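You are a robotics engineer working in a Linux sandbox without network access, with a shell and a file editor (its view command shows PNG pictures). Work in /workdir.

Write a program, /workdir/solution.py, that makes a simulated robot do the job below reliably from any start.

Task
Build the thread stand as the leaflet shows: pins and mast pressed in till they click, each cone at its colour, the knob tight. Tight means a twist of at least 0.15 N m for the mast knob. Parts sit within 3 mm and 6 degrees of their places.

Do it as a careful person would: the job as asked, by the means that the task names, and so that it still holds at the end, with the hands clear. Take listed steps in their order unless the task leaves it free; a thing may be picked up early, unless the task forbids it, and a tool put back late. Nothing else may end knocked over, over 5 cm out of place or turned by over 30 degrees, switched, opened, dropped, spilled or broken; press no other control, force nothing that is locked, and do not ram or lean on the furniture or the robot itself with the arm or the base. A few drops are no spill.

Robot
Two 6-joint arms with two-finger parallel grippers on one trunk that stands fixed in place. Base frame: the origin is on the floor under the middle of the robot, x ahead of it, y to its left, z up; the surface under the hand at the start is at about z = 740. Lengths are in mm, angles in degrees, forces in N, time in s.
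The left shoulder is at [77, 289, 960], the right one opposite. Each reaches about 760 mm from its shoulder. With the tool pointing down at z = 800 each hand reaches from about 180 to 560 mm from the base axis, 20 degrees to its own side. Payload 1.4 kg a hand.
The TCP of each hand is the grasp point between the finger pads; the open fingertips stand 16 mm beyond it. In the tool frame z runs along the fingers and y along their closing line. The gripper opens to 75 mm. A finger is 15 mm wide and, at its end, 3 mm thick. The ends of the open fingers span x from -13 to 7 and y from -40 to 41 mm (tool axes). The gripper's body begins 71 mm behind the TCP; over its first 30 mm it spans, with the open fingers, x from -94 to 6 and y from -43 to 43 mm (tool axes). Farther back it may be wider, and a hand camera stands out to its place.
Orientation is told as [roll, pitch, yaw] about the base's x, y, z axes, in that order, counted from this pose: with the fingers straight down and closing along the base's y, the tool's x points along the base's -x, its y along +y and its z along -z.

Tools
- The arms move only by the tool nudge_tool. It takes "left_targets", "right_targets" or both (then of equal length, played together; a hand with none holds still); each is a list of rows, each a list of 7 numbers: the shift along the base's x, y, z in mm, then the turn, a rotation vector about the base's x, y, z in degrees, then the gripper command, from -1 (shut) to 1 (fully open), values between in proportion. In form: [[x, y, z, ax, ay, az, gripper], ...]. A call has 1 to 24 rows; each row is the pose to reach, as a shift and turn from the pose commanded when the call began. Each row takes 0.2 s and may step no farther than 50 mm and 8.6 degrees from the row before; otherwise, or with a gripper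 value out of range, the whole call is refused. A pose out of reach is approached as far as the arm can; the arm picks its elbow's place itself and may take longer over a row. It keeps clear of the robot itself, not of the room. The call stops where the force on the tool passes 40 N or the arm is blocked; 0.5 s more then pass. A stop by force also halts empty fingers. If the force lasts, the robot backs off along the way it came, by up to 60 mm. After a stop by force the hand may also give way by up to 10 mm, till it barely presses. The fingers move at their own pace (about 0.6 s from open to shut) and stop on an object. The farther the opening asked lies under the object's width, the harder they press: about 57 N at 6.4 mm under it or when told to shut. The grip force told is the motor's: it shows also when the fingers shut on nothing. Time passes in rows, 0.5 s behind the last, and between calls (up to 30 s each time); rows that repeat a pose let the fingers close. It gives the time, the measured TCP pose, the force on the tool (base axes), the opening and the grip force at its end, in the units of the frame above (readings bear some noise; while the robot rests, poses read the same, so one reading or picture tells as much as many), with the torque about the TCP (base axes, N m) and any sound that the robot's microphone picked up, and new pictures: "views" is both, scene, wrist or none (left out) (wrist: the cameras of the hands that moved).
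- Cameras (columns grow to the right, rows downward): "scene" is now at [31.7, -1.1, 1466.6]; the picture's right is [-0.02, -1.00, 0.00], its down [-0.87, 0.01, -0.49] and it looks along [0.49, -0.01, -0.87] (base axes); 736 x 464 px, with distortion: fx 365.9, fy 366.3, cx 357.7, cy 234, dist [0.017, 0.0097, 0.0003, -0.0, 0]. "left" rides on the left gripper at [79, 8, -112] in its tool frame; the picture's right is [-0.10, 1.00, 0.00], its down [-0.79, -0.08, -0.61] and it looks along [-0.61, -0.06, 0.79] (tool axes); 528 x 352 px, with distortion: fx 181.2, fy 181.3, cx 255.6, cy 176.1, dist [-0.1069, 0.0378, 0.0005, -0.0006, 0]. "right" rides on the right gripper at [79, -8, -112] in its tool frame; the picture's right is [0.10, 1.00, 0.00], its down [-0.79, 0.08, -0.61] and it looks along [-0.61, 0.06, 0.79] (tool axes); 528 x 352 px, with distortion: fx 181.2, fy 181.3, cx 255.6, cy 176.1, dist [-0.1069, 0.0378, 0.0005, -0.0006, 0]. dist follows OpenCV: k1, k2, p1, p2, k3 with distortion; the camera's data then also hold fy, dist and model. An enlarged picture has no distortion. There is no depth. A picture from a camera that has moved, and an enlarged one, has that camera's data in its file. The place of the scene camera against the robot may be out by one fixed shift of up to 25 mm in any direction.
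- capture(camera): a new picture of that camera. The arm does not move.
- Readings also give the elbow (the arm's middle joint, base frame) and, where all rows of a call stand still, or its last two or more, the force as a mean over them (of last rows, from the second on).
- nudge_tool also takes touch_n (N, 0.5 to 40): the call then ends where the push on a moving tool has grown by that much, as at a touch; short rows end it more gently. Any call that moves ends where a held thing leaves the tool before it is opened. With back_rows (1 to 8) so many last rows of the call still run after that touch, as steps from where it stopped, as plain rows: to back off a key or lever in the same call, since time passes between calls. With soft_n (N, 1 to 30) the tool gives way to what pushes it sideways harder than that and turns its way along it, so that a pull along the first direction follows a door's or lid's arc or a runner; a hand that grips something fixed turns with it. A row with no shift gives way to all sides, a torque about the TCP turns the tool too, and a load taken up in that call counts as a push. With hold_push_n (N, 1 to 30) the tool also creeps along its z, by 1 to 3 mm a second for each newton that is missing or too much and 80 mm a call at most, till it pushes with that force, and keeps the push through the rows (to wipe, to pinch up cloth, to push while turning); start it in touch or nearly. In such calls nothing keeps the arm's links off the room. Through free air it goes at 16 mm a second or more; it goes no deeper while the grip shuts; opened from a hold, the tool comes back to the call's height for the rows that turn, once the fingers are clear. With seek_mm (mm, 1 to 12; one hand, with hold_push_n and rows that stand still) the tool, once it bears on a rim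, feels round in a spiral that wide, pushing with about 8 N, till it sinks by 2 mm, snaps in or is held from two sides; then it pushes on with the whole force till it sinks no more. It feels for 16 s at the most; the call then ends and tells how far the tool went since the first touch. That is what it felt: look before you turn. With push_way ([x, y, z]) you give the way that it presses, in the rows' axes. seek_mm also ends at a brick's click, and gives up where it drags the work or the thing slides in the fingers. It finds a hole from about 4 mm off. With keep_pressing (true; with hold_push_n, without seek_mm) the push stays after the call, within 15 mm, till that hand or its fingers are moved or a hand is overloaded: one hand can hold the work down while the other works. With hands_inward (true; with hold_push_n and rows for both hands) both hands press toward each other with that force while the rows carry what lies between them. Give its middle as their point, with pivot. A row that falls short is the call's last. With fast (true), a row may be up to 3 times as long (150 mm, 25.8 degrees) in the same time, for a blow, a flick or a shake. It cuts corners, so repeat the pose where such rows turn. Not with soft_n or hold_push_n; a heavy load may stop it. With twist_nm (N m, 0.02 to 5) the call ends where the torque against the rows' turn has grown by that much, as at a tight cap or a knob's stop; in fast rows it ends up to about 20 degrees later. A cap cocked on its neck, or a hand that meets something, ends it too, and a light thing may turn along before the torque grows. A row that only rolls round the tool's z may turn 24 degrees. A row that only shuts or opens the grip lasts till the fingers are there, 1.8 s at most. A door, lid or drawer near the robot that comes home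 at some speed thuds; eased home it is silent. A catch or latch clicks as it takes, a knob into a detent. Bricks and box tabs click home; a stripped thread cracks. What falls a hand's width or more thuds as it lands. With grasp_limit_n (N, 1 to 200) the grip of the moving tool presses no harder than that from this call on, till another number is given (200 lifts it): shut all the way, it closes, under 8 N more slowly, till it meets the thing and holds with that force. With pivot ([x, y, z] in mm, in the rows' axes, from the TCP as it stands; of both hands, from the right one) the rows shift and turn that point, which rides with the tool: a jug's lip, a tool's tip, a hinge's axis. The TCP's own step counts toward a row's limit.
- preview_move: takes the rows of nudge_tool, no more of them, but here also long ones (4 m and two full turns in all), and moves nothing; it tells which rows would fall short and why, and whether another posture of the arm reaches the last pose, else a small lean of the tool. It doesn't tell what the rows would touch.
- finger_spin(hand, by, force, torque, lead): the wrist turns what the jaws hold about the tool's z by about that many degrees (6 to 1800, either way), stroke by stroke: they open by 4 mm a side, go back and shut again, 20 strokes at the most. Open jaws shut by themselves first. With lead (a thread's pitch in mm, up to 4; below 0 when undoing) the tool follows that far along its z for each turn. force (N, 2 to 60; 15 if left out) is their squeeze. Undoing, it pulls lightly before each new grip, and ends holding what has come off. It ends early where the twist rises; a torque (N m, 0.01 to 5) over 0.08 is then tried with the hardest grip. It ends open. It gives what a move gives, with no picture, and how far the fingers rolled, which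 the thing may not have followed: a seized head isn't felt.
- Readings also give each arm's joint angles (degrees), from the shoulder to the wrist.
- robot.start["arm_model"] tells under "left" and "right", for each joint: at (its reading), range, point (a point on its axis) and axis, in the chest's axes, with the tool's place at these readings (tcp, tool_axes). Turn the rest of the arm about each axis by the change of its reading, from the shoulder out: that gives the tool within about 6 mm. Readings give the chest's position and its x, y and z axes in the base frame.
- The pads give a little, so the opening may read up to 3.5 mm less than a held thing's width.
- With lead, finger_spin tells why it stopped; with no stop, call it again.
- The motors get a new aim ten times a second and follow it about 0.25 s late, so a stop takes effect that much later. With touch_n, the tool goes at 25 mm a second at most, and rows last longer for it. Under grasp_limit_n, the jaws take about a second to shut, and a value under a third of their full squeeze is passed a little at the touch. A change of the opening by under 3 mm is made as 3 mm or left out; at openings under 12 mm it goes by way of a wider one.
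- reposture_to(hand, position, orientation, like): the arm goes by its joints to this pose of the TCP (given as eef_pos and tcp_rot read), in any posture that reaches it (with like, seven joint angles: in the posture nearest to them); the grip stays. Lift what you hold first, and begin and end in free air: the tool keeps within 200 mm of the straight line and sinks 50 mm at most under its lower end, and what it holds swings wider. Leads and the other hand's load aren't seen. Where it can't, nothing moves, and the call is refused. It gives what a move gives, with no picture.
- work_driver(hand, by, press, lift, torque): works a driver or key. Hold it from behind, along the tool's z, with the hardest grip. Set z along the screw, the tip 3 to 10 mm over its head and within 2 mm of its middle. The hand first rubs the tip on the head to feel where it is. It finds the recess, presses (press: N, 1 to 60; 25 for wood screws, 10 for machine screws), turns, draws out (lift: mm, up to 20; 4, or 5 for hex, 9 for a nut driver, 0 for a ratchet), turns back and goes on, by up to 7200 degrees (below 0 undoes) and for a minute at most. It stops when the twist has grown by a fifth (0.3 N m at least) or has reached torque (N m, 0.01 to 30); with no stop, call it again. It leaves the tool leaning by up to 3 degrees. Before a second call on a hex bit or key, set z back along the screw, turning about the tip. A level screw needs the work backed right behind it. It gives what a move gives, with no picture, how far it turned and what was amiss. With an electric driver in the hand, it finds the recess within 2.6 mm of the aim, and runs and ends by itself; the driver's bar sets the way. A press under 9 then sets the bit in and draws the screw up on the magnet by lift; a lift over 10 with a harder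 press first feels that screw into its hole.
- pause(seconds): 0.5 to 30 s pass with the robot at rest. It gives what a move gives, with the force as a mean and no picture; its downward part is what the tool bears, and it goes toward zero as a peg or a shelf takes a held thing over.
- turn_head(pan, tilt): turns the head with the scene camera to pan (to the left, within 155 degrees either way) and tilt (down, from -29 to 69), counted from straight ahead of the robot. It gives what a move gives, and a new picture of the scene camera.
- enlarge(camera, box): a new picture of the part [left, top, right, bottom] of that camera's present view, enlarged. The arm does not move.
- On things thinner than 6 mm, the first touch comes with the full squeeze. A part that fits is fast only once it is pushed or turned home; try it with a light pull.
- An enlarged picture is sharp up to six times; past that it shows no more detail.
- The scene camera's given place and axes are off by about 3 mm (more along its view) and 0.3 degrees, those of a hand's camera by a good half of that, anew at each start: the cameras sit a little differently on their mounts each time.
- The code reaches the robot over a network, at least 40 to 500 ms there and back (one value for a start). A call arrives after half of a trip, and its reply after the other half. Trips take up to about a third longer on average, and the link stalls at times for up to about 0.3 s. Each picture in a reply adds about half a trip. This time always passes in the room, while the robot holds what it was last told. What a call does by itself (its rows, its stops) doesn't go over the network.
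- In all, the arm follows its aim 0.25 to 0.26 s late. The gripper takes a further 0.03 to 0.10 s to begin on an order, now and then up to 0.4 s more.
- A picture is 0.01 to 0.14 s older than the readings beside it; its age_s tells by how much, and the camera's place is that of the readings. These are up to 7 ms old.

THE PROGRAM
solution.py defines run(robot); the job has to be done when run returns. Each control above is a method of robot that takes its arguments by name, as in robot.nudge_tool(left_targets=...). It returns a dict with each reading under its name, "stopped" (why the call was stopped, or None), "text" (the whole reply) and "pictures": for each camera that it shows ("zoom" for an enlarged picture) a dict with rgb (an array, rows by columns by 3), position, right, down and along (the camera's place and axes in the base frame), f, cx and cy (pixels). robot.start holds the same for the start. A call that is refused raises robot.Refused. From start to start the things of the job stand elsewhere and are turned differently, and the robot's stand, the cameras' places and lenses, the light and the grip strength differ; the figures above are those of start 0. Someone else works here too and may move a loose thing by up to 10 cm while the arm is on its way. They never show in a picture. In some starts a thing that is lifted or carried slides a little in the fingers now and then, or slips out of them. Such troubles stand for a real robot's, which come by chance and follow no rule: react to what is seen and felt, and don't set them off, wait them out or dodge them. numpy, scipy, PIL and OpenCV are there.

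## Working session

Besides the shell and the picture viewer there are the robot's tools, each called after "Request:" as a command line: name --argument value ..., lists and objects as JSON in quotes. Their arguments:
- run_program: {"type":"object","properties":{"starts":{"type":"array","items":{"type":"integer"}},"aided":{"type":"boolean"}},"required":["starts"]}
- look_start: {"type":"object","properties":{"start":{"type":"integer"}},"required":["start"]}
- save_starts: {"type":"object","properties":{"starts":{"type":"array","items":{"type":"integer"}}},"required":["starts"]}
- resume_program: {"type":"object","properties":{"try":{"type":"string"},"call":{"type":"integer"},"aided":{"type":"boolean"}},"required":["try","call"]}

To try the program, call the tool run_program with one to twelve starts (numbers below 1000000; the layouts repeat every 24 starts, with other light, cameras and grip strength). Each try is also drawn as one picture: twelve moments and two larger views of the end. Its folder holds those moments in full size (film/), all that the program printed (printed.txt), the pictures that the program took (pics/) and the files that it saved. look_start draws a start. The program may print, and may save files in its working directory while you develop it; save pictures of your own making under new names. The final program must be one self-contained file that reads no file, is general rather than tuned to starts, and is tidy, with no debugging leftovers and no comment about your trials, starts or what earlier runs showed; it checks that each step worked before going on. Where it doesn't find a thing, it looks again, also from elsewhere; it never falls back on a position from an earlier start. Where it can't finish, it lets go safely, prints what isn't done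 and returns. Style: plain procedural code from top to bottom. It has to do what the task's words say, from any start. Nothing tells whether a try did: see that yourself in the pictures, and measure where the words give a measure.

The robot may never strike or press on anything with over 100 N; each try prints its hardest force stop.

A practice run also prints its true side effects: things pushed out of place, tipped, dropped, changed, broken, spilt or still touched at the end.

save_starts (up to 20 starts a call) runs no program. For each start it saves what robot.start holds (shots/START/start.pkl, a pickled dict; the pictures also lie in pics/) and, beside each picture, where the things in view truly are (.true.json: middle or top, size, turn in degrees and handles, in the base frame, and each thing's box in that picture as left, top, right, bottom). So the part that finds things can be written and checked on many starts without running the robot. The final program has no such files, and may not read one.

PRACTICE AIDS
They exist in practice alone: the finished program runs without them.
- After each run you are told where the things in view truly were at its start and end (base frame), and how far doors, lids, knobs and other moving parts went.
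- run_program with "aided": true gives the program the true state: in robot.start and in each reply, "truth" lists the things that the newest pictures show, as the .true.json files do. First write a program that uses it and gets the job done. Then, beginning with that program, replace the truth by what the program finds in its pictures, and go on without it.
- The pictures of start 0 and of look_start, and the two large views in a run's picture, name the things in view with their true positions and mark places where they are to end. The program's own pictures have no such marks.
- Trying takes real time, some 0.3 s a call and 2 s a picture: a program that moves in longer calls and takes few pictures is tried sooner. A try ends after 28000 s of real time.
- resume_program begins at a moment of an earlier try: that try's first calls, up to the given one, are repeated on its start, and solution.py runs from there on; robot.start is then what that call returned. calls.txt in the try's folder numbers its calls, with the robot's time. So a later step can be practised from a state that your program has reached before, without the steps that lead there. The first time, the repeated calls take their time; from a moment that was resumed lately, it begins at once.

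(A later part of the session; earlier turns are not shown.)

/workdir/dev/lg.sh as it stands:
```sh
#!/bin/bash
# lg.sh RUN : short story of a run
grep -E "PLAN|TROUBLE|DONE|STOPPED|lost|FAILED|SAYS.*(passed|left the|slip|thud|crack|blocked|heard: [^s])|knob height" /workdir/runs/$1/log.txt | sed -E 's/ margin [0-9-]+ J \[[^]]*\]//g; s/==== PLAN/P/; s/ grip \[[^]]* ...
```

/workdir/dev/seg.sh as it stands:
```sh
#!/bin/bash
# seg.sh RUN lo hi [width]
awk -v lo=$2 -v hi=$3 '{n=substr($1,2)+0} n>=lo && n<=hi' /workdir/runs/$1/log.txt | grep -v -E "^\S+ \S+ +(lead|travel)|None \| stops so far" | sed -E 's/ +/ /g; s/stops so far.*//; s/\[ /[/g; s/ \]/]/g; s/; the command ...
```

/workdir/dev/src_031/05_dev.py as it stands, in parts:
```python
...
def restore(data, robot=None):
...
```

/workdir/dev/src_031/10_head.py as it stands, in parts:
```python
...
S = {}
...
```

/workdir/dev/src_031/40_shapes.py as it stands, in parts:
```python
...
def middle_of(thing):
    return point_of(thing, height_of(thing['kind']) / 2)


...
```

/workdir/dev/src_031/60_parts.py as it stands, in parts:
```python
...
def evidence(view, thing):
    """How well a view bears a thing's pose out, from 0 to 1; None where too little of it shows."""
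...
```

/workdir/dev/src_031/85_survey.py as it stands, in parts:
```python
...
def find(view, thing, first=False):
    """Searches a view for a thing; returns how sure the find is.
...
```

View /tmp/m.png

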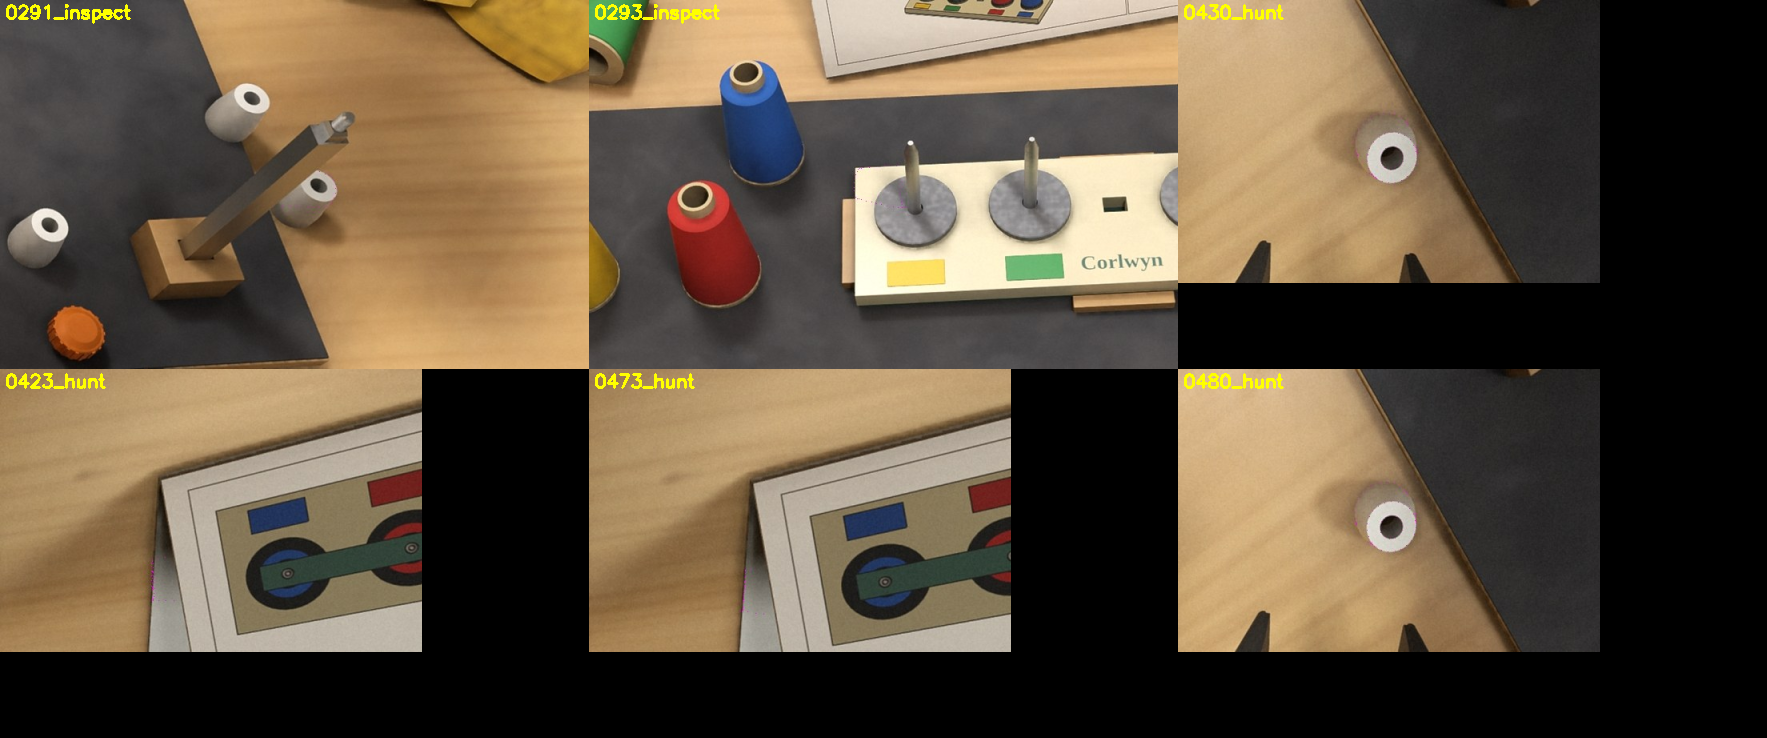

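```bash
cd /workdir/dev; cat src/40_shapes.py
```

```text
# ---------------------------------------------------------------- shapes

# A thing is a dict with its kind and its pose: the middle of its foot, and its axes with z along it.
# It is made of pieces, each from one height to another: round with two radii, or square with two half sides.
SHAPES = {
    'pin': (('round', 0, 2.5, 2.8, 4), ('round', 2.5, 74, 4, 4), ('round', 74, 82, 4, 1.5)),
    'disc': (('round', 0, 4.8, 24.8, 24.8),),
    'holder': (('round', 0, 9.5, 12.5, 12.5), ('round', 9.5, 30.2, 12.5, 9.5)),
    'cone': (('round', 0, 75, 24.15, 17.4), ('round', 75, 85, 9.8, 9.5)),
    'mast': (('square', 0, 1.5, 3.7, 5.7), ('square', 1.5, 160.3, 5, 7), ('square', 160.3, 165, 4, 4),
             ('round', 165, 176.5, 3, 3)),
    'bar': (('square', 0, 8, 9, 138),),
    'knob': (('round', 0, 6, 7, 7), ('round', 6, 16.3, 12.7, 12.7), ('round', 16.3, 19.3, 11.5, 7.9)),
    'base': (('square', 0, 18, 45.5, 158),),
    'rack': (('square', 0, 20.4, 14, 82),),
    'block': (('square', 0, 23, 18, 20),),
    'pedestal': (('round', 0, 7, 20, 20),),
    'trestle': (('square', 0, 7, 18, 6),),
    'cleats': (('square', 0, 10, 54, 166),),
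    'mat': (('square', 0, 11, 174, 374),),
    'leaflet': (('square', 0, 302, 1, 212),),
    'chest': (('square', 0, 80, 150, 415),),
    'shoulder': (('round', 0, 160, 75, 75),),
}

# The mouths of the holes in a thing: at which height, how far along y, and their radius.
MOUTHS = {
    'disc': ((0, 0, 4.8), (4.8, 0, 4.8)),
    'holder': ((0, 0, 4.4), (30.2, 0, 4.4)),
    'cone': ((0, 0, 14), (85, 0, 7.2)),
    'bar': tuple((z, y, 3.6) for z in (0, 8) for y in PIN_HOLES),
    'knob': ((0, 0, 3.2),),
}


def distance_to(thing, points):
    """How far points lie outside a thing (inside: below zero)."""
    local = (points - thing['pose'][0]) @ thing['pose'][1]
    x, y, z = np.abs(local[..., 0]), np.abs(local[..., 1]), local[..., 2]
    distance = np.inf
    for form, low, high, a, b in SHAPES[thing['kind']]:
        if form == 'round':
            across = np.hypot(x, y) - np.interp(z, (low, high), (a, b))
        else:
            across = np.hypot(np.maximum(x - a, 0), np.maximum(y - b, 0)) + np.minimum(np.maximum(x - a, y - b), 0)
        along = np.maximum(low - z, z - high)
        outside = np.hypot(np.maximum(across, 0), np.maximum(along, 0))
        distance = np.minimum(distance, outside + np.minimum(np.maximum(across, along), 0))
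    return distance


def height_of(kind):
    return SHAPES[kind][-1][2]


def is_round(kind):
    return SHAPES[kind][0][0] == 'round'


@functools.cache
def hull_points(kind):
    """Points all over the outside of a thing, in its own axes."""
    points = []
    for form, low, high, a, b in SHAPES[kind]:
        for share in np.linspace(0, 1, 2 + int((high - low) / 25)):
            z = low + share * (high - low)
            if form == 'round':
                points += list(ring_edge(z * UP, a + share * (b - a), 16 if a > 5 else 8)[:, :3])
            else:
                points += [(x, y, z) for x in (-a, a) for y in np.linspace(-b, b, 2 + int(b / 10))]
    return np.array(points, float)


@functools.cache
def size_of(kind):
    """The radius of a ball that holds a thing."""
    return float(np.linalg.norm(hull_points(kind) - height_of(kind) / 2 * UP, axis=1).max())


def hull_of(thing):
    return hull_points(thing['kind']) @ thing['pose'][1].T + thing['pose'][0]


def point_of(thing, height):
    return thing['pose'][0] + thing['pose'][1][:, 2] * height


def middle_of(thing):
    return point_of(thing, height_of(thing['kind']) / 2)


def outline(thing, eye, spacing):
    """The edges of a thing that show from a place, in its own axes."""
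    kind, eye = thing['kind'], (eye - thing['pose'][0]) @ thing['pose'][1]
    edges = []
    for form, low, high, a, b in SHAPES[kind]:
        if form == 'square':
            edges += [box_edges(-a, a, -b, b, z, spacing) for z in (low, high)]
            edges += [line_edge((x, y, low), (x, y, high), (x, y, 0), spacing) for x in (-a, a) for y in (-b, b)]
            continue
        edges += [ring_edge(z * UP, radius, 4 + int(6.3 * radius / spacing)) for z, radius in ((low, a), (high, b))
                  if kind in ('cone', 'knob') or z in (0, height_of(kind))]
        facing = (a + (b - a) / (high - low) * (eye[2] - low)) / max(length(eye[:2]), 1e-6)
        for side in (-1, 1) if abs(facing) < 1 else ():
            out = about_z(heading(eye) + side * np.degrees(np.arccos(facing)))[:, 0]
            edges.append(line_edge(a * out + low * UP, b * out + high * UP, out, spacing))
    edges += [ring_edge(np.array([0, y, z]), radius, 4 + int(6.3 * radius / spacing))
              for z, y, radius in MOUTHS.get(kind, ())]
    edges = np.vstack(edges)
    rays = eye - edges[:, :3]
    steps = 2 * size_of(kind) * .65 ** np.arange(12)[:, None] / np.linalg.norm(rays, axis=1)[:, None, None]
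    depth = distance_to(dict(kind=kind, pose=(np.zeros(3), EYE3)), edges[:, None, :3] + steps * rays[:, None])
    return edges[depth.min(1) > -.12]


# A finger's sections from its tip back: z, the least x and the thickness (tool axes).
FINGER = np.array([(16, -9, 3), (0, -18, 7), (-20, -30, 14), (-42, -48, 24), (-60, -56, 26)], float)

# A finger's outline as its hand's camera sees it: lines from point to point, and the way out along y.
FINGER_OUTLINE = (((4.8, 3.8, 14.8), (4.8, 7.9, -8.2), 1), ((4.8, 9.5, -13.2), (4.8, 15.8, -28.2), 1),
                  ((4.8, 0, 14.8), (-5.7, 0, 14.8), -1), ((-5.7, 0, 14.8), (-25.3, 0, -10.2), -1))

# Boxes round the gripper's body, the wrist and the hand's camera: from and to along the tool's x, y and z.
HAND_BOXES = (((-94, 6), (-55, 55), (-115, -60)), ((-90, 2), (-48, 48), (-240, -115)),
              ((0, 105), (-32, 32), (-145, -90)))


def finger_points(width):
    """Points all over the two fingers, in the tool's axes."""
    points = []
    for z in (16, 8, 0, -10, -20, -31, -42, -52, -60):
        low, thick = (np.interp(-z, -FINGER[:, 0], FINGER[:, k]) for k in (1, 2))
        points += [(x, y + width / 2, z) for x in np.linspace(low, 5, 2 + int(-low / 15)) for y in (0, thick)]
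    return np.array(points), np.array(points) * [1, -1, 1]


def hand_balls(hand):
    """Balls (x, y, z, radius) in the tool's axes that cover the shut hand, and how each goes along as it opens."""
    lens, axes = S[hand]['mount']
    camera = lens - 11 * axes[:, 2]
    body = [(x, y, -73, 12) for x in (-84, -64, -44, -24, -4) for y in (-42, -14, 14, 42)]
    body += [(-44, 0, -112, 32), (-44, 0, -150, 34), (-44, 0, -185, 45), (-85, 0, -105, 18), (*camera, 19)]
    body += [(x, camera[1], -124, 10) for x in (5, 25, 45, 65)]
    fingers = finger_points(0)
    balls = np.vstack([np.c_[np.vstack(fingers), np.zeros(2 * len(fingers[0]))], body])
    return balls, np.r_[np.repeat([.5, -.5], len(fingers[0])), np.zeros(len(body))]


def forearm_points(hand, poses):
    """Points along the forearm, the wrist and the motor that stands out from it, for a stack of the tool's poses."""
    first, second, third, fourth = np.radians(joints_for(hand, poses)[0].T[:4])
    pitch = second + third + fourth
    slopes = np.stack([second, second + third - np.radians(FOREARM_BEND), pitch, pitch - np.pi / 2], 1)
    links = [(UPPER_ARM, FOREARM * share, 0, 0) for share in (.4, .6, .8, 1)]
    links = np.array(links + [(UPPER_ARM, FOREARM, WRIST, 0), (UPPER_ARM, FOREARM, WRIST - 10, 55)]).T
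    out, azimuth = 20 + np.sin(slopes) @ links, side_of(hand) * first[:, None]
    points = np.stack([out * np.cos(azimuth), out * np.sin(azimuth), np.cos(slopes) @ links], -1)
    return points + shoulder(hand) + S[hand]['errors'][6:9]


def gaps(points, radii, things, far=40.):
    """For each row of balls, the least gap to any of the things, up to far."""
    least = np.full(len(points), float(far))
    low, high = points.min(1) - radii.max() - far, points.max(1) + radii.max() + far
    for thing in things:
        hull = hull_of(thing)
        rows = np.flatnonzero((low < hull.max(0)).all(1) & (high > hull.min(0)).all(1))
        offsets = np.abs(points[rows] - (hull.max(0) + hull.min(0)) / 2) - np.ptp(hull, axis=0) / 2
        outside = np.maximum(np.maximum(offsets[..., 0], offsets[..., 1]), offsets[..., 2])
        row, column = np.nonzero(outside < radii + far)
        np.minimum.at(least, rows[row], distance_to(thing, points[rows[row], column]) - radii[column])
    return least


def arm_points(hand, poses, widths):
    """The balls of a hand and its forearm in the room, for a stack of poses: their middles and their radii."""
    balls, spread = hand_balls(hand)
    points = balls[:, :3] @ np.swapaxes(poses[1], 1, 2) + poses[0][:, None]
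    points += spread[:, None] * (np.reshape(widths, (-1, 1)) * poses[1][:, :, 1])[:, None]
    forearm = forearm_points(hand, poses)
    return np.concatenate([points, forearm], 1), np.r_[balls[:, 3], np.full(forearm.shape[1], 40.)]


def standing_things(without=()):
    held = [S[hand]['holds'] for hand in HANDS]
    return [thing for thing in S['fixed'] + S['parts']
            if thing['pose'] is not None and not any(thing is t for t in (*without, *held))]


def held_pose(hand, tool_pose=None):
    return compose(tool(hand) if tool_pose is None else tool_pose, S[hand]['holds']['in_hand'])


def bulk(hand, poses):
    """The balls of a hand, its forearm and its load, for a stack of poses: their middles and their radii."""
    points, radii = arm_points(hand, poses, max(opening(hand), 37.5 * (S[hand]['grip'] + 1)))
    held = S[hand]['holds']
    if held is None:
        return points, radii
    load = hull_of(dict(held, pose=held['in_hand'])) @ np.swapaxes(poses[1], 1, 2) + poses[0][:, None]
    return np.concatenate([points, load], 1), np.r_[radii, np.zeros(load.shape[1])]


def hand_mask(view):
    """Marks the pixels that a hand covers: the camera's own, or for the head camera one that holds a thing."""
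    mask = np.zeros(view['rgb'].shape[:2], np.uint8)
    for hand in HANDS:
        own = view['camera'] == hand
        if own or (view['camera'] == 'scene' and S[hand]['holds'] is not None):
            eye = S[hand]['mount'] if own else compose(inverse(tool(hand)), view['pose'])
            boxes = [list(itertools.product(*box)) for box in HAND_BOXES[:1 if own else 3]]
            for piece in (*finger_points(opening(hand)), *boxes):
                corners = np.clip(project(view, piece, eye), -9000, 9000)
                cv2.fillConvexPoly(mask, cv2.convexHull(corners.astype(np.int32)), 1)
            mask = cv2.dilate(mask, np.ones((int(4 * view['f'] / length(eye[0])) | 1,) * 2, np.uint8))
    return mask


def hidden(view, points, without=()):
    """Which points other things or a hand hide in a view."""
    eye = view['pose'][0]
    rays = eye - points
    far = np.linalg.norm(rays, axis=1)
    rays = rays / far[:, None]
    things = [thing for thing in standing_things(without) if thing['kind'] in (*RESTS, 'base')]
    things += [dict(kind=S[hand]['holds']['kind'], pose=held_pose(hand)) for hand in HANDS
               if S[hand]['holds'] is not None and not any(S[hand]['holds'] is t for t in without)]
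    covered = np.zeros(len(points), bool)
    for thing in things:
        size = size_of(thing['kind'])
        closest = ((middle_of(thing) - points) * rays).sum(1)
        near = np.linalg.norm(points + closest[:, None] * rays - middle_of(thing), axis=1) < size + 2
        if near.any():
            steps = np.clip(closest[near, None] + np.arange(-size, size + 3, 3.), 4, far[near, None])
            least = distance_to(thing, points[near, None] + steps[..., None] * rays[near, None]).min(1)
            covered[near] |= least < (-.5 if thing['kind'] in ('base', 'disc') else 1.)
    u, v = np.clip(project(view, points), 0, np.array(view['blocked'].shape[::-1]) - 1).astype(int).T
    return covered | (view['blocked'][v, u] > 0)


def visible(view, edges, without=()):
    keep = in_view(view, edges[:, :3])
    keep[keep] = ~hidden(view, edges[keep, :3], without)
    return keep
```

```bash
cd /workdir/dev; grep -h "inspect holder" ../runs/0[23][0-9]_start*/log.txt | grep False | sed -E 's/ +/ /g' | awk '{print $7,$6}' | sort -n | awk '{a[NR]=$0} END{print NR; for(i=1;i<=25;i++) printf "%s | ", a[i]; print ""; print a[int(NR/2)]}'; cat > b2.py <<'E'
from off import *
import glob,sys
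def note(what,*a):
    if what=='candidate': C.append((a[1][0][0],a[2],middle_of(dict(kind='holder',pose=a[1][0][1]))-S['base'][0],a[1][0][1][1][2,2],evidence(V,dict(a[0],pose=a[1][0][1]))))
R='../runs/033_start135/'
for f in [R+'0291_inspect.pkl',R+'0405_survey.pkl']+sorted(glob.glob(R+'04[0-5]*_hunt.pkl')):
    V,_=restore(f); C=[]
    hs=[t for t in S['parts'] if t['kind']=='holder']; t=hs[2]
    s=find(V,t)
    print(f[-16:],round(s,2),' | '.join(f'{c[0]:.2f} sh{c[1]:.2f} ev{c[4] or 0:.2f} {c[2].round()} {c[3]:.0f}' for c in sorted(C,key=lambda c:-c[0])[:3]))
E
python3 b2.py
```

```text
351
0.0 -0.17 | 0.0 -0.19 | 0.0 -0.2 | 0.0 -0.32 | 0.0 -0.32 | 0.0 -0.32 | 0.0 -0.32 | 0.0 -0.32 | 0.0 -0.32 | 0.01 -0.19 | 0.02 -0.31 | 0.03 -0.17 | 0.04 -0.18 | 0.05 -0.18 | 0.05 -0.19 | 0.05 -0.23 | 0.07 -0.15 | 0.07 -0.29 | 0.08 -0.14 | 0.11 -0.13 | 0.11 0.09 | 0.12 -0.14 | 0.15 -0.12 | 0.2 -0.09 | 0.2 0.18 | 
0.97 0.92
found holder 0.5142627255589355 [-144. -408.  -14.] [-0.2  0.9 -0.2]
0291_inspect.pkl 0.51 
found holder 0.8165540046691895 [ 13. 126.  14.] [ 0.2  1.  -0.1]
/0405_survey.pkl 0.82 
found holder 0.5716360497474671 [  27. -146.   14.] [-1.  -0.1 -0.1]
35/0412_hunt.pkl 0.57 
found holder 0.5476470232732368 [-44. -77.  14.] [-0.  -1.  -0.1]
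35/0416_hunt.pkl 0.55 
found holder 0.6452717018127441 [ 245. -202.  -15.] [ 0.2 -1.  -0.1]
35/0423_hunt.pkl 0.65 
found holder 0.678062015503876 [-155. -395.  -29.] [0. 0. 1.]
35/0430_hunt.pkl 0.68 
found holder 0.0
35/0435_hunt.pkl 0.0 
found holder 0.564470199528387 [ 11. 155.  14.] [ 0.2 -1.  -0.1]
35/0439_hunt.pkl 0.56 
found holder 0.5853163145206594 [  5. 157.  12.] [ 0.  -1.  -0.1]
35/0443_hunt.pkl 0.59 
found holder 0.5493032234055655 [ 200. -226.  -15.] [ 1.  -0.1 -0.1]
35/0458_hunt.pkl 0.55 
```

```bash
cd /workdir/dev; sed -i 's/^R=/import off; off.note=note\nR=/' b2.py; python3 b2.py; grep -h "inspect holder" ../runs/0[23][0-9]_start*/log.txt | grep False | sed -E 's/ +/ /g' | awk '$7>.25 && $7<.9 {print $7,$6}' | sort -n | tr '\n' '|'
```

```text
0291_inspect.pkl 0.51 0.50 sh0.41 ev0.00 [-148. -393.  -18.] -0 | 0.50 sh0.28 ev0.00 [-141. -402.  -18.] -0 | 0.48 sh0.49 ev0.00 [-147. -397.  -18.] -0
/0405_survey.pkl 0.82 0.82 sh0.88 ev0.00 [ 15. 141.  11.] -0 | 0.67 sh0.62 ev0.00 [  6. 146.  11.] -0 | 0.66 sh0.61 ev0.58 [   8. -142.   11.] -0
35/0412_hunt.pkl 0.57 0.57 sh0.41 ev0.00 [  12. -147.   11.] -0 | 0.35 sh0.26 ev0.60 [  11. -146.   15.] -1 | 0.35 sh0.25 ev0.00 [ 12. -90.  11.] -0
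35/0416_hunt.pkl 0.55 0.55 sh0.39 ev0.00 [-45. -92.  11.] -0 | 0.45 sh0.40 ev0.00 [  14. -142.   11.] -0 | 0.31 sh0.29 ev0.00 [  10. -146.   11.] -0
35/0423_hunt.pkl 0.65 0.65 sh0.60 ev0.00 [ 247. -217.  -18.] -0 | 0.48 sh0.50 ev0.00 [ 295. -207.  -18.] -0 | 0.44 sh0.23 ev0.00 [ 276. -216.  -14.] -1
35/0430_hunt.pkl 0.68 0.68 sh0.89 ev1.00 [-155. -395.  -14.] 1 | 0.26 sh0.33 ev0.00 [-158. -392.  -18.] -0 | 0.16 sh0.39 ev0.60 [-157. -393.  -14.] -1
35/0435_hunt.pkl 0.0 0.47 sh0.37 ev0.00 [18. 93. 11.] -0 | 0.47 sh0.30 ev0.00 [ 18. 142.  11.] -0 | 0.45 sh0.24 ev0.00 [ 12. 150.  11.] -0
35/0439_hunt.pkl 0.56 0.56 sh0.36 ev0.00 [ 14. 141.  11.] -0 | 0.52 sh0.34 ev0.00 [147. 173. -18.] -0 | 0.44 sh0.33 ev0.00 [14. 92. 11.] -0
35/0443_hunt.pkl 0.59 0.57 sh0.44 ev0.00 [  6. 142.  11.] -0 | 0.40 sh0.22 ev0.48 [ -2. 145.  15.] 1 | 0.37 sh0.26 ev0.00 [-48. 140.  11.] -0
35/0458_hunt.pkl 0.55 0.55 sh0.37 ev0.60 [ 215. -227.  -18.] -0 | -0.02 sh0.29 ev0.00 [ 188. -158.  -18.] -0 | -0.07 sh0.61 ev0.00 [ 273. -226.  -18.] -0
0.26 0.04|0.26 0.07|0.26 0.38|0.27 0.19|0.27 0.64|0.3 0.27|0.33 0.47|0.36 0.33|0.37 0.27|0.37 0.3|0.37 0.41|0.38 0.63|0.38 0.71|0.39 0.32|0.39 0.52|0.4 0.39|0.42 0.47|0.43 0.71|0.46 0.67|0.47 0.58|0.49 0.59|0.54 0.74|0.54 0.74|0.56 0.96|0.57 0.73|0.61 0.92|0.64 0.8|0.66 0.73|0.68 0.95|0.68 0.95|0.69 0.64|0.73 0.97|0.73 0.97|0.74 0.97|0.75 0.98|0.75 0.98|0.75 0.98|0.75 0.98|0.75 0.98|0.75 0.98|0.77 0.99|0.77 0.99|0.77 0.99|0.77 0.99|0.77 0.99|0.77 0.99|0.77 0.99|0.78 0.73|0.78 0.77|0.78 0.98|0.79 0.75|0.79 0.75|0.79 0.76|0.79 0.77|0.79 0.97|0.79 1.0|0.8 0.75|0.8 0.77|0.8 0.84|0.8 0.97|0.8 0.98|0.8 1.0|0.81 0.74|0.81 1.0|0.82 0.8|0.82 0.93|0.82 1.0|0.82 1.01|0.83 0.79|0.83 1.01|0.83 1.01|0.83 1.01|0.83 1.01|0.83 1.01|0.83 1.16|0.84 1.17|0.85 1.13|0.86 0.81|0.86 0.98|0.86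 1.0|0.86 1.01|0.86 1.01|0.86 1.13|0.86 1.13|0.86 1.13|0.86 1.17|0.87 1.03|0.87 1.03|0.87 1.13|0.88 0.88|0.88 1.0|0.89 0.89|0.89 1.01|
```

```bash
cd /workdir/dev; ./seg.sh 033_start130 566 640 210 | grep -v -E "say head"; ./lg.sh 033_start130 200 | tail -22
```

```text
[567 873s] held mast [-14.5 0. -9.9 -0. -0.4 -0.1] 0.75 ev 0.92 w 13.3
[567 873s] say groups [np.float32(0.06), 0.75, np.float32(0.06)]
[567 873s] say replan [-0.2 -0.1 -17.5 0.1 0.4 -0.1] [2.]
[569 877s] locate [0.1 0. 0.1 0. -0. 0.] 0.0 0
[569 877s] locate WIDE [0.5 -0.2 0.1 0. -0.6 0.1] 0.91 32
[569 877s] locate FAILED
[570 877s] held mast [6.8 0.7 -9.2 -0.2 5.6 0.3] 0.56 ev 0.88 w 13.3
[570 877s] say groups [np.float32(0.56), np.float32(0.56), np.float32(0.56)]
[570 877s] say offer 0 0
[572 880s] locate [0. 0. 0. 0. 0. 0.] 0.0 0
[572 880s] locate WIDE [2.6 -0.3 2.1 -0.2 -0.8 0.1] 0.85 11
[572 880s] locate FAILED
[572 880s] say WOUND UP [0.3 0.3 0.2 4.6 -0.6 0.3] [-20. 5.6 -20.2]
[573 882s] settle 0 [-19.1 -1.6 0.] -24.99 [1.5 6.4 -1.4]
[574 883s] say dipped [-44.6 0.6 -24.] [1.1, 1.2, 12.0]
[577 890s] locate WIDE [-0.7 -0.1 -0.6 -0.1 0.2 0.] 0.25 2
[577 890s] locate FAILED
[578 890s] say dip [-33.5 -0.4 -31.7] read [-33.4 -0.4 -31.7] tilt 17.72 [3.9, 4.4, 14.3]
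[581 894s] locate [0. 0. 0. 0. 0. 0.] 0.0 0
[581 894s] locate WIDE [1.3 -0.2 0.8 -0.1 -0.8 0.1] 0.84 21
[581 894s] locate FAILED
[582 894s] held mast [0. 0. 0. 0. 0. 0.] 0.42 ev 0.61 w 13.3
[582 894s] say groups [0.42, 0.42, np.float32(0.12)]
[582 894s] say offer 0 0
[584 897s] locate [-0. 0. 0. 0. 0. -0.] 0.0 0
[584 897s] locate WIDE [3.6 -0.6 2.9 -0.3 -1.3 0.2] 0.75 18
[584 897s] locate FAILED
[584 897s] say WOUND UP [0. 0. 0.8 3.2 0. 0.] [-16.7 10. -16.2]
[585 899s] settle 0 [-13.3 4.2 0.] -17.0 [1.7 4.1 -0.5]
[586 900s] say dipped [-35.3 7.9 -14.1] [3.9, 2.3, 14.1]
[588 906s] locate WIDE [-2.2 -0. -3. -0. 0.5 -0.] 0.24 7
[588 906s] locate FAILED
[589 906s] say dip [-25.6 4.4 -18.7] read [-25.6 4.4 -18.7] tilt 12.1 [5.3, 2.5, 15.9]
[591 909s] say FELL SHORT [20.5 -6.5 26.3 -3.9 -7.3 1.5]
[593 911s] locate [-0.4 -0.2 0.2 0.1 -0. -0.1] 0.81 42
[593 911s] locate WIDE [-0.7 -0.7 0.3 0.2 -0.1 -0.1] 0.81 42
[595 911s] held mast [-0.8 -0.2 1.6 0.1 -1.2 -0.1] 0.51 ev 0.63 w 13.3
[595 911s] say groups [0.51, 0.51, np.float32(0.08)]
[595 911s] say offer 1.5 0
[597 914s] locate [-0.1 0.1 -0.3 0.1 0. -0.] 0.85 41
[598 916s] settle 1 [-0.4 -0. 0.] 0.28 [-0.5 -0.3 -0.1]
[599 917s] say dipped [2.5 -1.4 6.7] [-1.2, 0.8, 0.9]
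[601 918s] locate WIDE [1. 1.4 -0.1 -0. -0.1 0.2] 0.88 52
[602 918s] say dip [-1.2 -1.8 9.8] read [0. -0. 9.9] tilt 1.92 [-1.0, 1.1, -0.3]
[603 920s] press 2 miss [3. 0.5 1.3 0.3 -0.7 0.3] F [1.5, -1.0, 3.4] w 13.3 g 51.3
[604 922s] press 8 miss [2. 0.4 -0. 0.2 -0.6 0.2] F [2.0, -1.3, 3.7] w 13.3 g 50.9
[605 923s] press 14 miss [0.9 1.6 -2.6 0.2 -0.3 0.3] F [3.0, -2.0, 8.0] w 13.3 g 50.7
[606 924s] press 20 miss [-0.4 2.9 -4.6 -0.1 0.1 0.6] F [5.5, -1.3, 11.2] w 13.3 g 51.5
[607 926s] press 26 miss [-2.8 3.5 -7.6 0.1 0.5 0.5] F [7.3, -2.1, 13.8] w 13.3 g 51.4
[608 927s] press 32 miss [-3.7 3.7 -9.3 0.2 0.5 0.5] F [9.7, 0.3, 17.0] w 13.3 g 50.6
[609 928s] press 38 miss [-4.1 5.2 -11.2 0.1 0.8 0.9] F [11.6, -1.8, 18.0] w 13.3 g 51.1
[610 930s] press eased miss [-8.4 4.8 -11. 1. 2.5 -0.2] F [-0.4, 0.1, -1.1] w 13.3 g 51.4
[613 933s] locate [0.1 -0.1 -0. -0. -0.1 0.] 0.57 24
[613 933s] locate WIDE [0.3 0.4 -1.1 0. -0.3 0.2] 0.69 29
[613 933s] locate FAILED
[614 933s] held mast [-0.9 -2.5 1.3 0.7 -0.9 -0.9] 0.46 ev 0.16 w 13.3
[614 933s] say groups [0.46, 0.46, np.float32(0.01)]
[614 933s] say offer -1.5 0
[616 936s] locate [0.8 -0.1 0.3 -0.1 -0.1 0.1] 0.65 34
[616 936s] locate WIDE [1.5 0.4 -1. -0. -0.2 0.2] 0.79 38
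[619 940s] settle 3 [-0.3 -0.6 0.] -0.03 [-0.2 -0.1 -0.3]
[620 942s] say dipped [1.5 -0.6 4.4] [-0.3, 0.0, 0.6]
[622 943s] locate WIDE [-0.1 1.5 -0.4 0.1 0. -0.1] 0.9 54
[623 943s] say dip [-1.1 -1.1 7.6] read [-1.4 0.2 7.] tilt 1.06 [-1.4, 1.7, 0.4]
[624 945s] press 2 miss [-3. 1.7 -2.1 0.5 0.6 0.3] F [0.4, 0.4, 0.4] w 13.3 g 50.1
[625 946s] press 8 miss [-12.2 5. -11.9 1.6 3.2 -0.3] F [-1.3, 0.7, -0.2] w 13.3 g 51.3
[626 947s] press eased miss [-6.8 3. -6.9 0.8 1.9 -0.1] F [-0.6, 0.1, -0.3] w 13.3 g 51.1
[629 950s] locate [-0.5 0.1 -0.2 0.1 -0. -0.1] 0.74 37
[629 950s] locate WIDE [-0.8 -0.6 -0.8 0.1 -0.2 0.] 0.74 37
[631 950s] held mast [-0.6 0.2 1. -0.1 -0.7 0.] 0.44 ev 0.11 w 13.3
[631 950s] say groups [0.44, 0.44, np.float32(0.02)]
[631 950s] say offer 0 1.3
[633 954s] locate [-0.2 0.1 -0. 0.1 -0. -0.1] 0.8 39
[633 954s] locate WIDE [-0. -0.5 -0.5 0.1 -0.1 -0.1] 0.8 39
[634 956s] settle 1 [0.1 -0.3 0.] -0.8 [-0.4 -0.1 0.1]
[635 957s] say dipped [2. -1.4 4.9] [-1.2, 0.1, 0.4]
[637 958s] locate WIDE [0.2 0.7 0.1 -0.1 0.1 -0.] 0.88 60
[638 958s] say dip [0.2 -1. 8.9] read [0.3 -0.5 8.9] tilt 1.44 [-2.6, 1.4, 0.2]
[639 960s] press 2 miss [-5. 2.9 -5. 1.2 1.3 -0.] F [0.3, -0.4, -0.3] w 13.3 g 50.6
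[640 961s] press 8 miss [-12.1 6.9 -12.8 1.8 3.3 -0.3] F [-0.4, 0.0, 0.3] w 13.3 g 50.8
[577 890s] locate FAILED
[581 894s] locate FAILED
[584 897s] locate FAILED
[588 906s] locate FAILED
[613 933s] locate FAILED
[692 1018s] TROUBLE the mast does not go into its place
[699 1032s] P mirror left 34.03 from [-83. 36. -11.] LYING to [ 72. 172. -11.] VIA tilt 7 > tilt 7
[720 1082s] P mirror left 33.93 from [-74. 257. -11.] LYING to [-32. 280. -11.] VIA tilt 0 > tilt 0
[727 1113s] TROUBLE the mast is not between the fingers
[732 1121s] P mirror left 32.89 from [-64. 367. -11.] LYING to [-32. 280. -11.] VIA tilt 0 > tilt 0
[755 1176s] P mirror left 18.8 from [-36. 279. -11.] LYING to [ 0. 0. -12.] last tilt 38 > tilt 52
[789 1233s] DONE mast [-0.3 -0.1 -0. ]
[794 1233s] DONE yellow [ 0.3 0.7 -0. ]
[794 1233s] DONE green [ 1. -1.5 -0. ]
[794 1233s] DONE red [-0.6 0.7 -0.1]
[794 1233s] DONE blue [-0.7 -0.2 -0. ]
[796 1233s] P bar left 10.15 from [-172. 6. -10.] up to [ 0. 0. 148.] last tilt 20 > tilt 20
[825 1274s] DONE bar [ 0. -0.3 -0. ]
[827 1274s] P knob left 9.83 from [-207. -254. -18.] up to [ 0. 0. 162.] last tilt 22 > tilt 23
[830 1284s] locate FAILED
[885 1347s] DONE knob [ 0.4 0.1 -0. ]
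[1075 1724s] knob height 0.79 0.3
```

```bash
cd /workdir/dev; ./seg.sh 033_start130 545 567 230; R=../runs/033_start130; python3 mont.py /tmp/m.png 4 0.8 $(ls $R/05[5-9]*_take.jpg $R/05[5-9]*_held*.jpg $R/05[5-9]*_gauge.jpg $R/060*_gauge.jpg $R/0614_held*.jpg | head -12); sed -n '/^def locate/,/^def [a-z_]*(.*):$/p' src/50_base.py; sed -n '/^def locate/,$p' src/50_base.py
```

```text
[552 854s] settle 8 [0. 1.2 0.] -0.51 [0.5 0.1 -1.2]
[556 861s] settle 3 [-0.1 -0.3 0.] 1.0 [-0. 0.3 -0.1]
[557 863s] shut miss [1. 0.6 -0.8 -0.1 -0.3 0.3] F [0.5, -4.8, -0.1] w 13.3 g 50.6
[561 871s] locate [-0.4 0.2 -0.2 0.1 -0. -0.1] 1.0 40
[563 871s] say head [0.1 0.1 -0.] 0.97
[563 871s] held mast [-16.8 -0.7 -11.2 0.3 -0.2 -0.1] 0.79 ev 0.92 w 13.3
[563 871s] say groups [0.0, 0.79]
[563 871s] say replan [0.1 0.2 -21. 0.2 -0.1 0.2] [1.5]
[565 873s] locate [-0.2 0. -0.1 0.1 -0.1 -0.1] 0.91 42
[567 873s] say head [0. 0.1 -0.] 0.97
[567 873s] held mast [-14.5 0. -9.9 -0. -0.4 -0.1] 0.75 ev 0.92 w 13.3
[567 873s] say groups [np.float32(0.06), 0.75, np.float32(0.06)]
[567 873s] say replan [-0.2 -0.1 -17.5 0.1 0.4 -0.1] [2.]
def locate(hand, loaded=False):
    """Corrects a hand's errors by the marks in its camera's picture; returns the view.

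    Where the marks are not near where they should be, or under a load, it allows for the arm's slack.
    """
    arm, read = S[hand], reading(hand)
    view = enlarged(hand)
    if arm['checked_at'] is not None:
        gone = difference(read, arm['checked_at'])
        keep = np.r_[np.ones(15), np.full(6, .9 * np.exp(-length(gone[:3]) / 120 - length(gone[3:]) / 25))]
        arm['errors'] = arm['errors'] * keep
        arm['doubt'] = arm['doubt'] * np.outer(keep, keep) + np.diag((1 - keep ** 2) * ERROR_SPREAD ** 2)
    arm['checked_at'] = read
    pose = compose(tool(hand), arm['mount'])
    _, slope = jacobian(lambda e: difference(compose(true_of(hand, read, e), arm['mount']), pose),
                        arm['errors'], .01)
    errors, best = arm['errors'], .5
    for doubt in (arm['doubt'], arm['doubt'] + np.diag(SLACK ** 2))[loaded:]:
        prior = slope @ doubt @ slope.T
        step, told, share = fit_camera(view, pose, prior)
        if share > best + .05:
            best, gain = share, doubt @ slope.T @ np.linalg.inv(prior)
            arm['errors'] = errors + gain @ step
            arm['doubt'] = doubt - gain @ (prior - np.linalg.inv(np.linalg.inv(prior) + told)) @ gain.T
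        if share > .85:
            break
    view.update(pose=compose(tool(hand), arm['mount']), located=best > .5)
    note('located', view)  #DEV
    return view


def head_view(points, margin):
def locate(hand, loaded=False):
    """Corrects a hand's errors by the marks in its camera's picture; returns the view.

    Where the marks are not near where they should be, or under a load, it allows for the arm's slack.
    """
    arm, read = S[hand], reading(hand)
    view = enlarged(hand)
    if arm['checked_at'] is not None:
        gone = difference(read, arm['checked_at'])
        keep = np.r_[np.ones(15), np.full(6, .9 * np.exp(-length(gone[:3]) / 120 - length(gone[3:]) / 25))]
        arm['errors'] = arm['errors'] * keep
        arm['doubt'] = arm['doubt'] * np.outer(keep, keep) + np.diag((1 - keep ** 2) * ERROR_SPREAD ** 2)
    arm['checked_at'] = read
    pose = compose(tool(hand), arm['mount'])
    _, slope = jacobian(lambda e: difference(compose(true_of(hand, read, e), arm['mount']), pose),
                        arm['errors'], .01)
    errors, best = arm['errors'], .5
    for doubt in (arm['doubt'], arm['doubt'] + np.diag(SLACK ** 2))[loaded:]:
        prior = slope @ doubt @ slope.T
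        step, told, share = fit_camera(view, pose, prior)
        if share > best + .05:
            best, gain = share, doubt @ slope.T @ np.linalg.inv(prior)
            arm['errors'] = errors + gain @ step
            arm['doubt'] = doubt - gain @ (prior - np.linalg.inv(np.linalg.inv(prior) + told)) @ gain.T
        if share > .85:
            break
    view.update(pose=compose(tool(hand), arm['mount']), located=best > .5)
    note('located', view)  #DEV
    return view


def head_view(points, margin):
    """A close-up of the head camera, lined up with the marks of the base in it."""
    view = close_up('scene', points, margin)
    edges = S['marks'][visible(view, S['marks'])]
    shift, _, share, _ = fit_edges(lambda x: [(view, edges, shifted(view['pose'], x))],
                                   np.diag([.5, .5, .01]), (4, 2.5, 1.5))
    note('say', 'head', shift, share)  #DEV
    view['pose'] = shifted(view['pose'], shift * (share > .6))
    return viewls: cannot access '../runs/033_start130/05[5-9]*_take.jpg': No such file or directory
```

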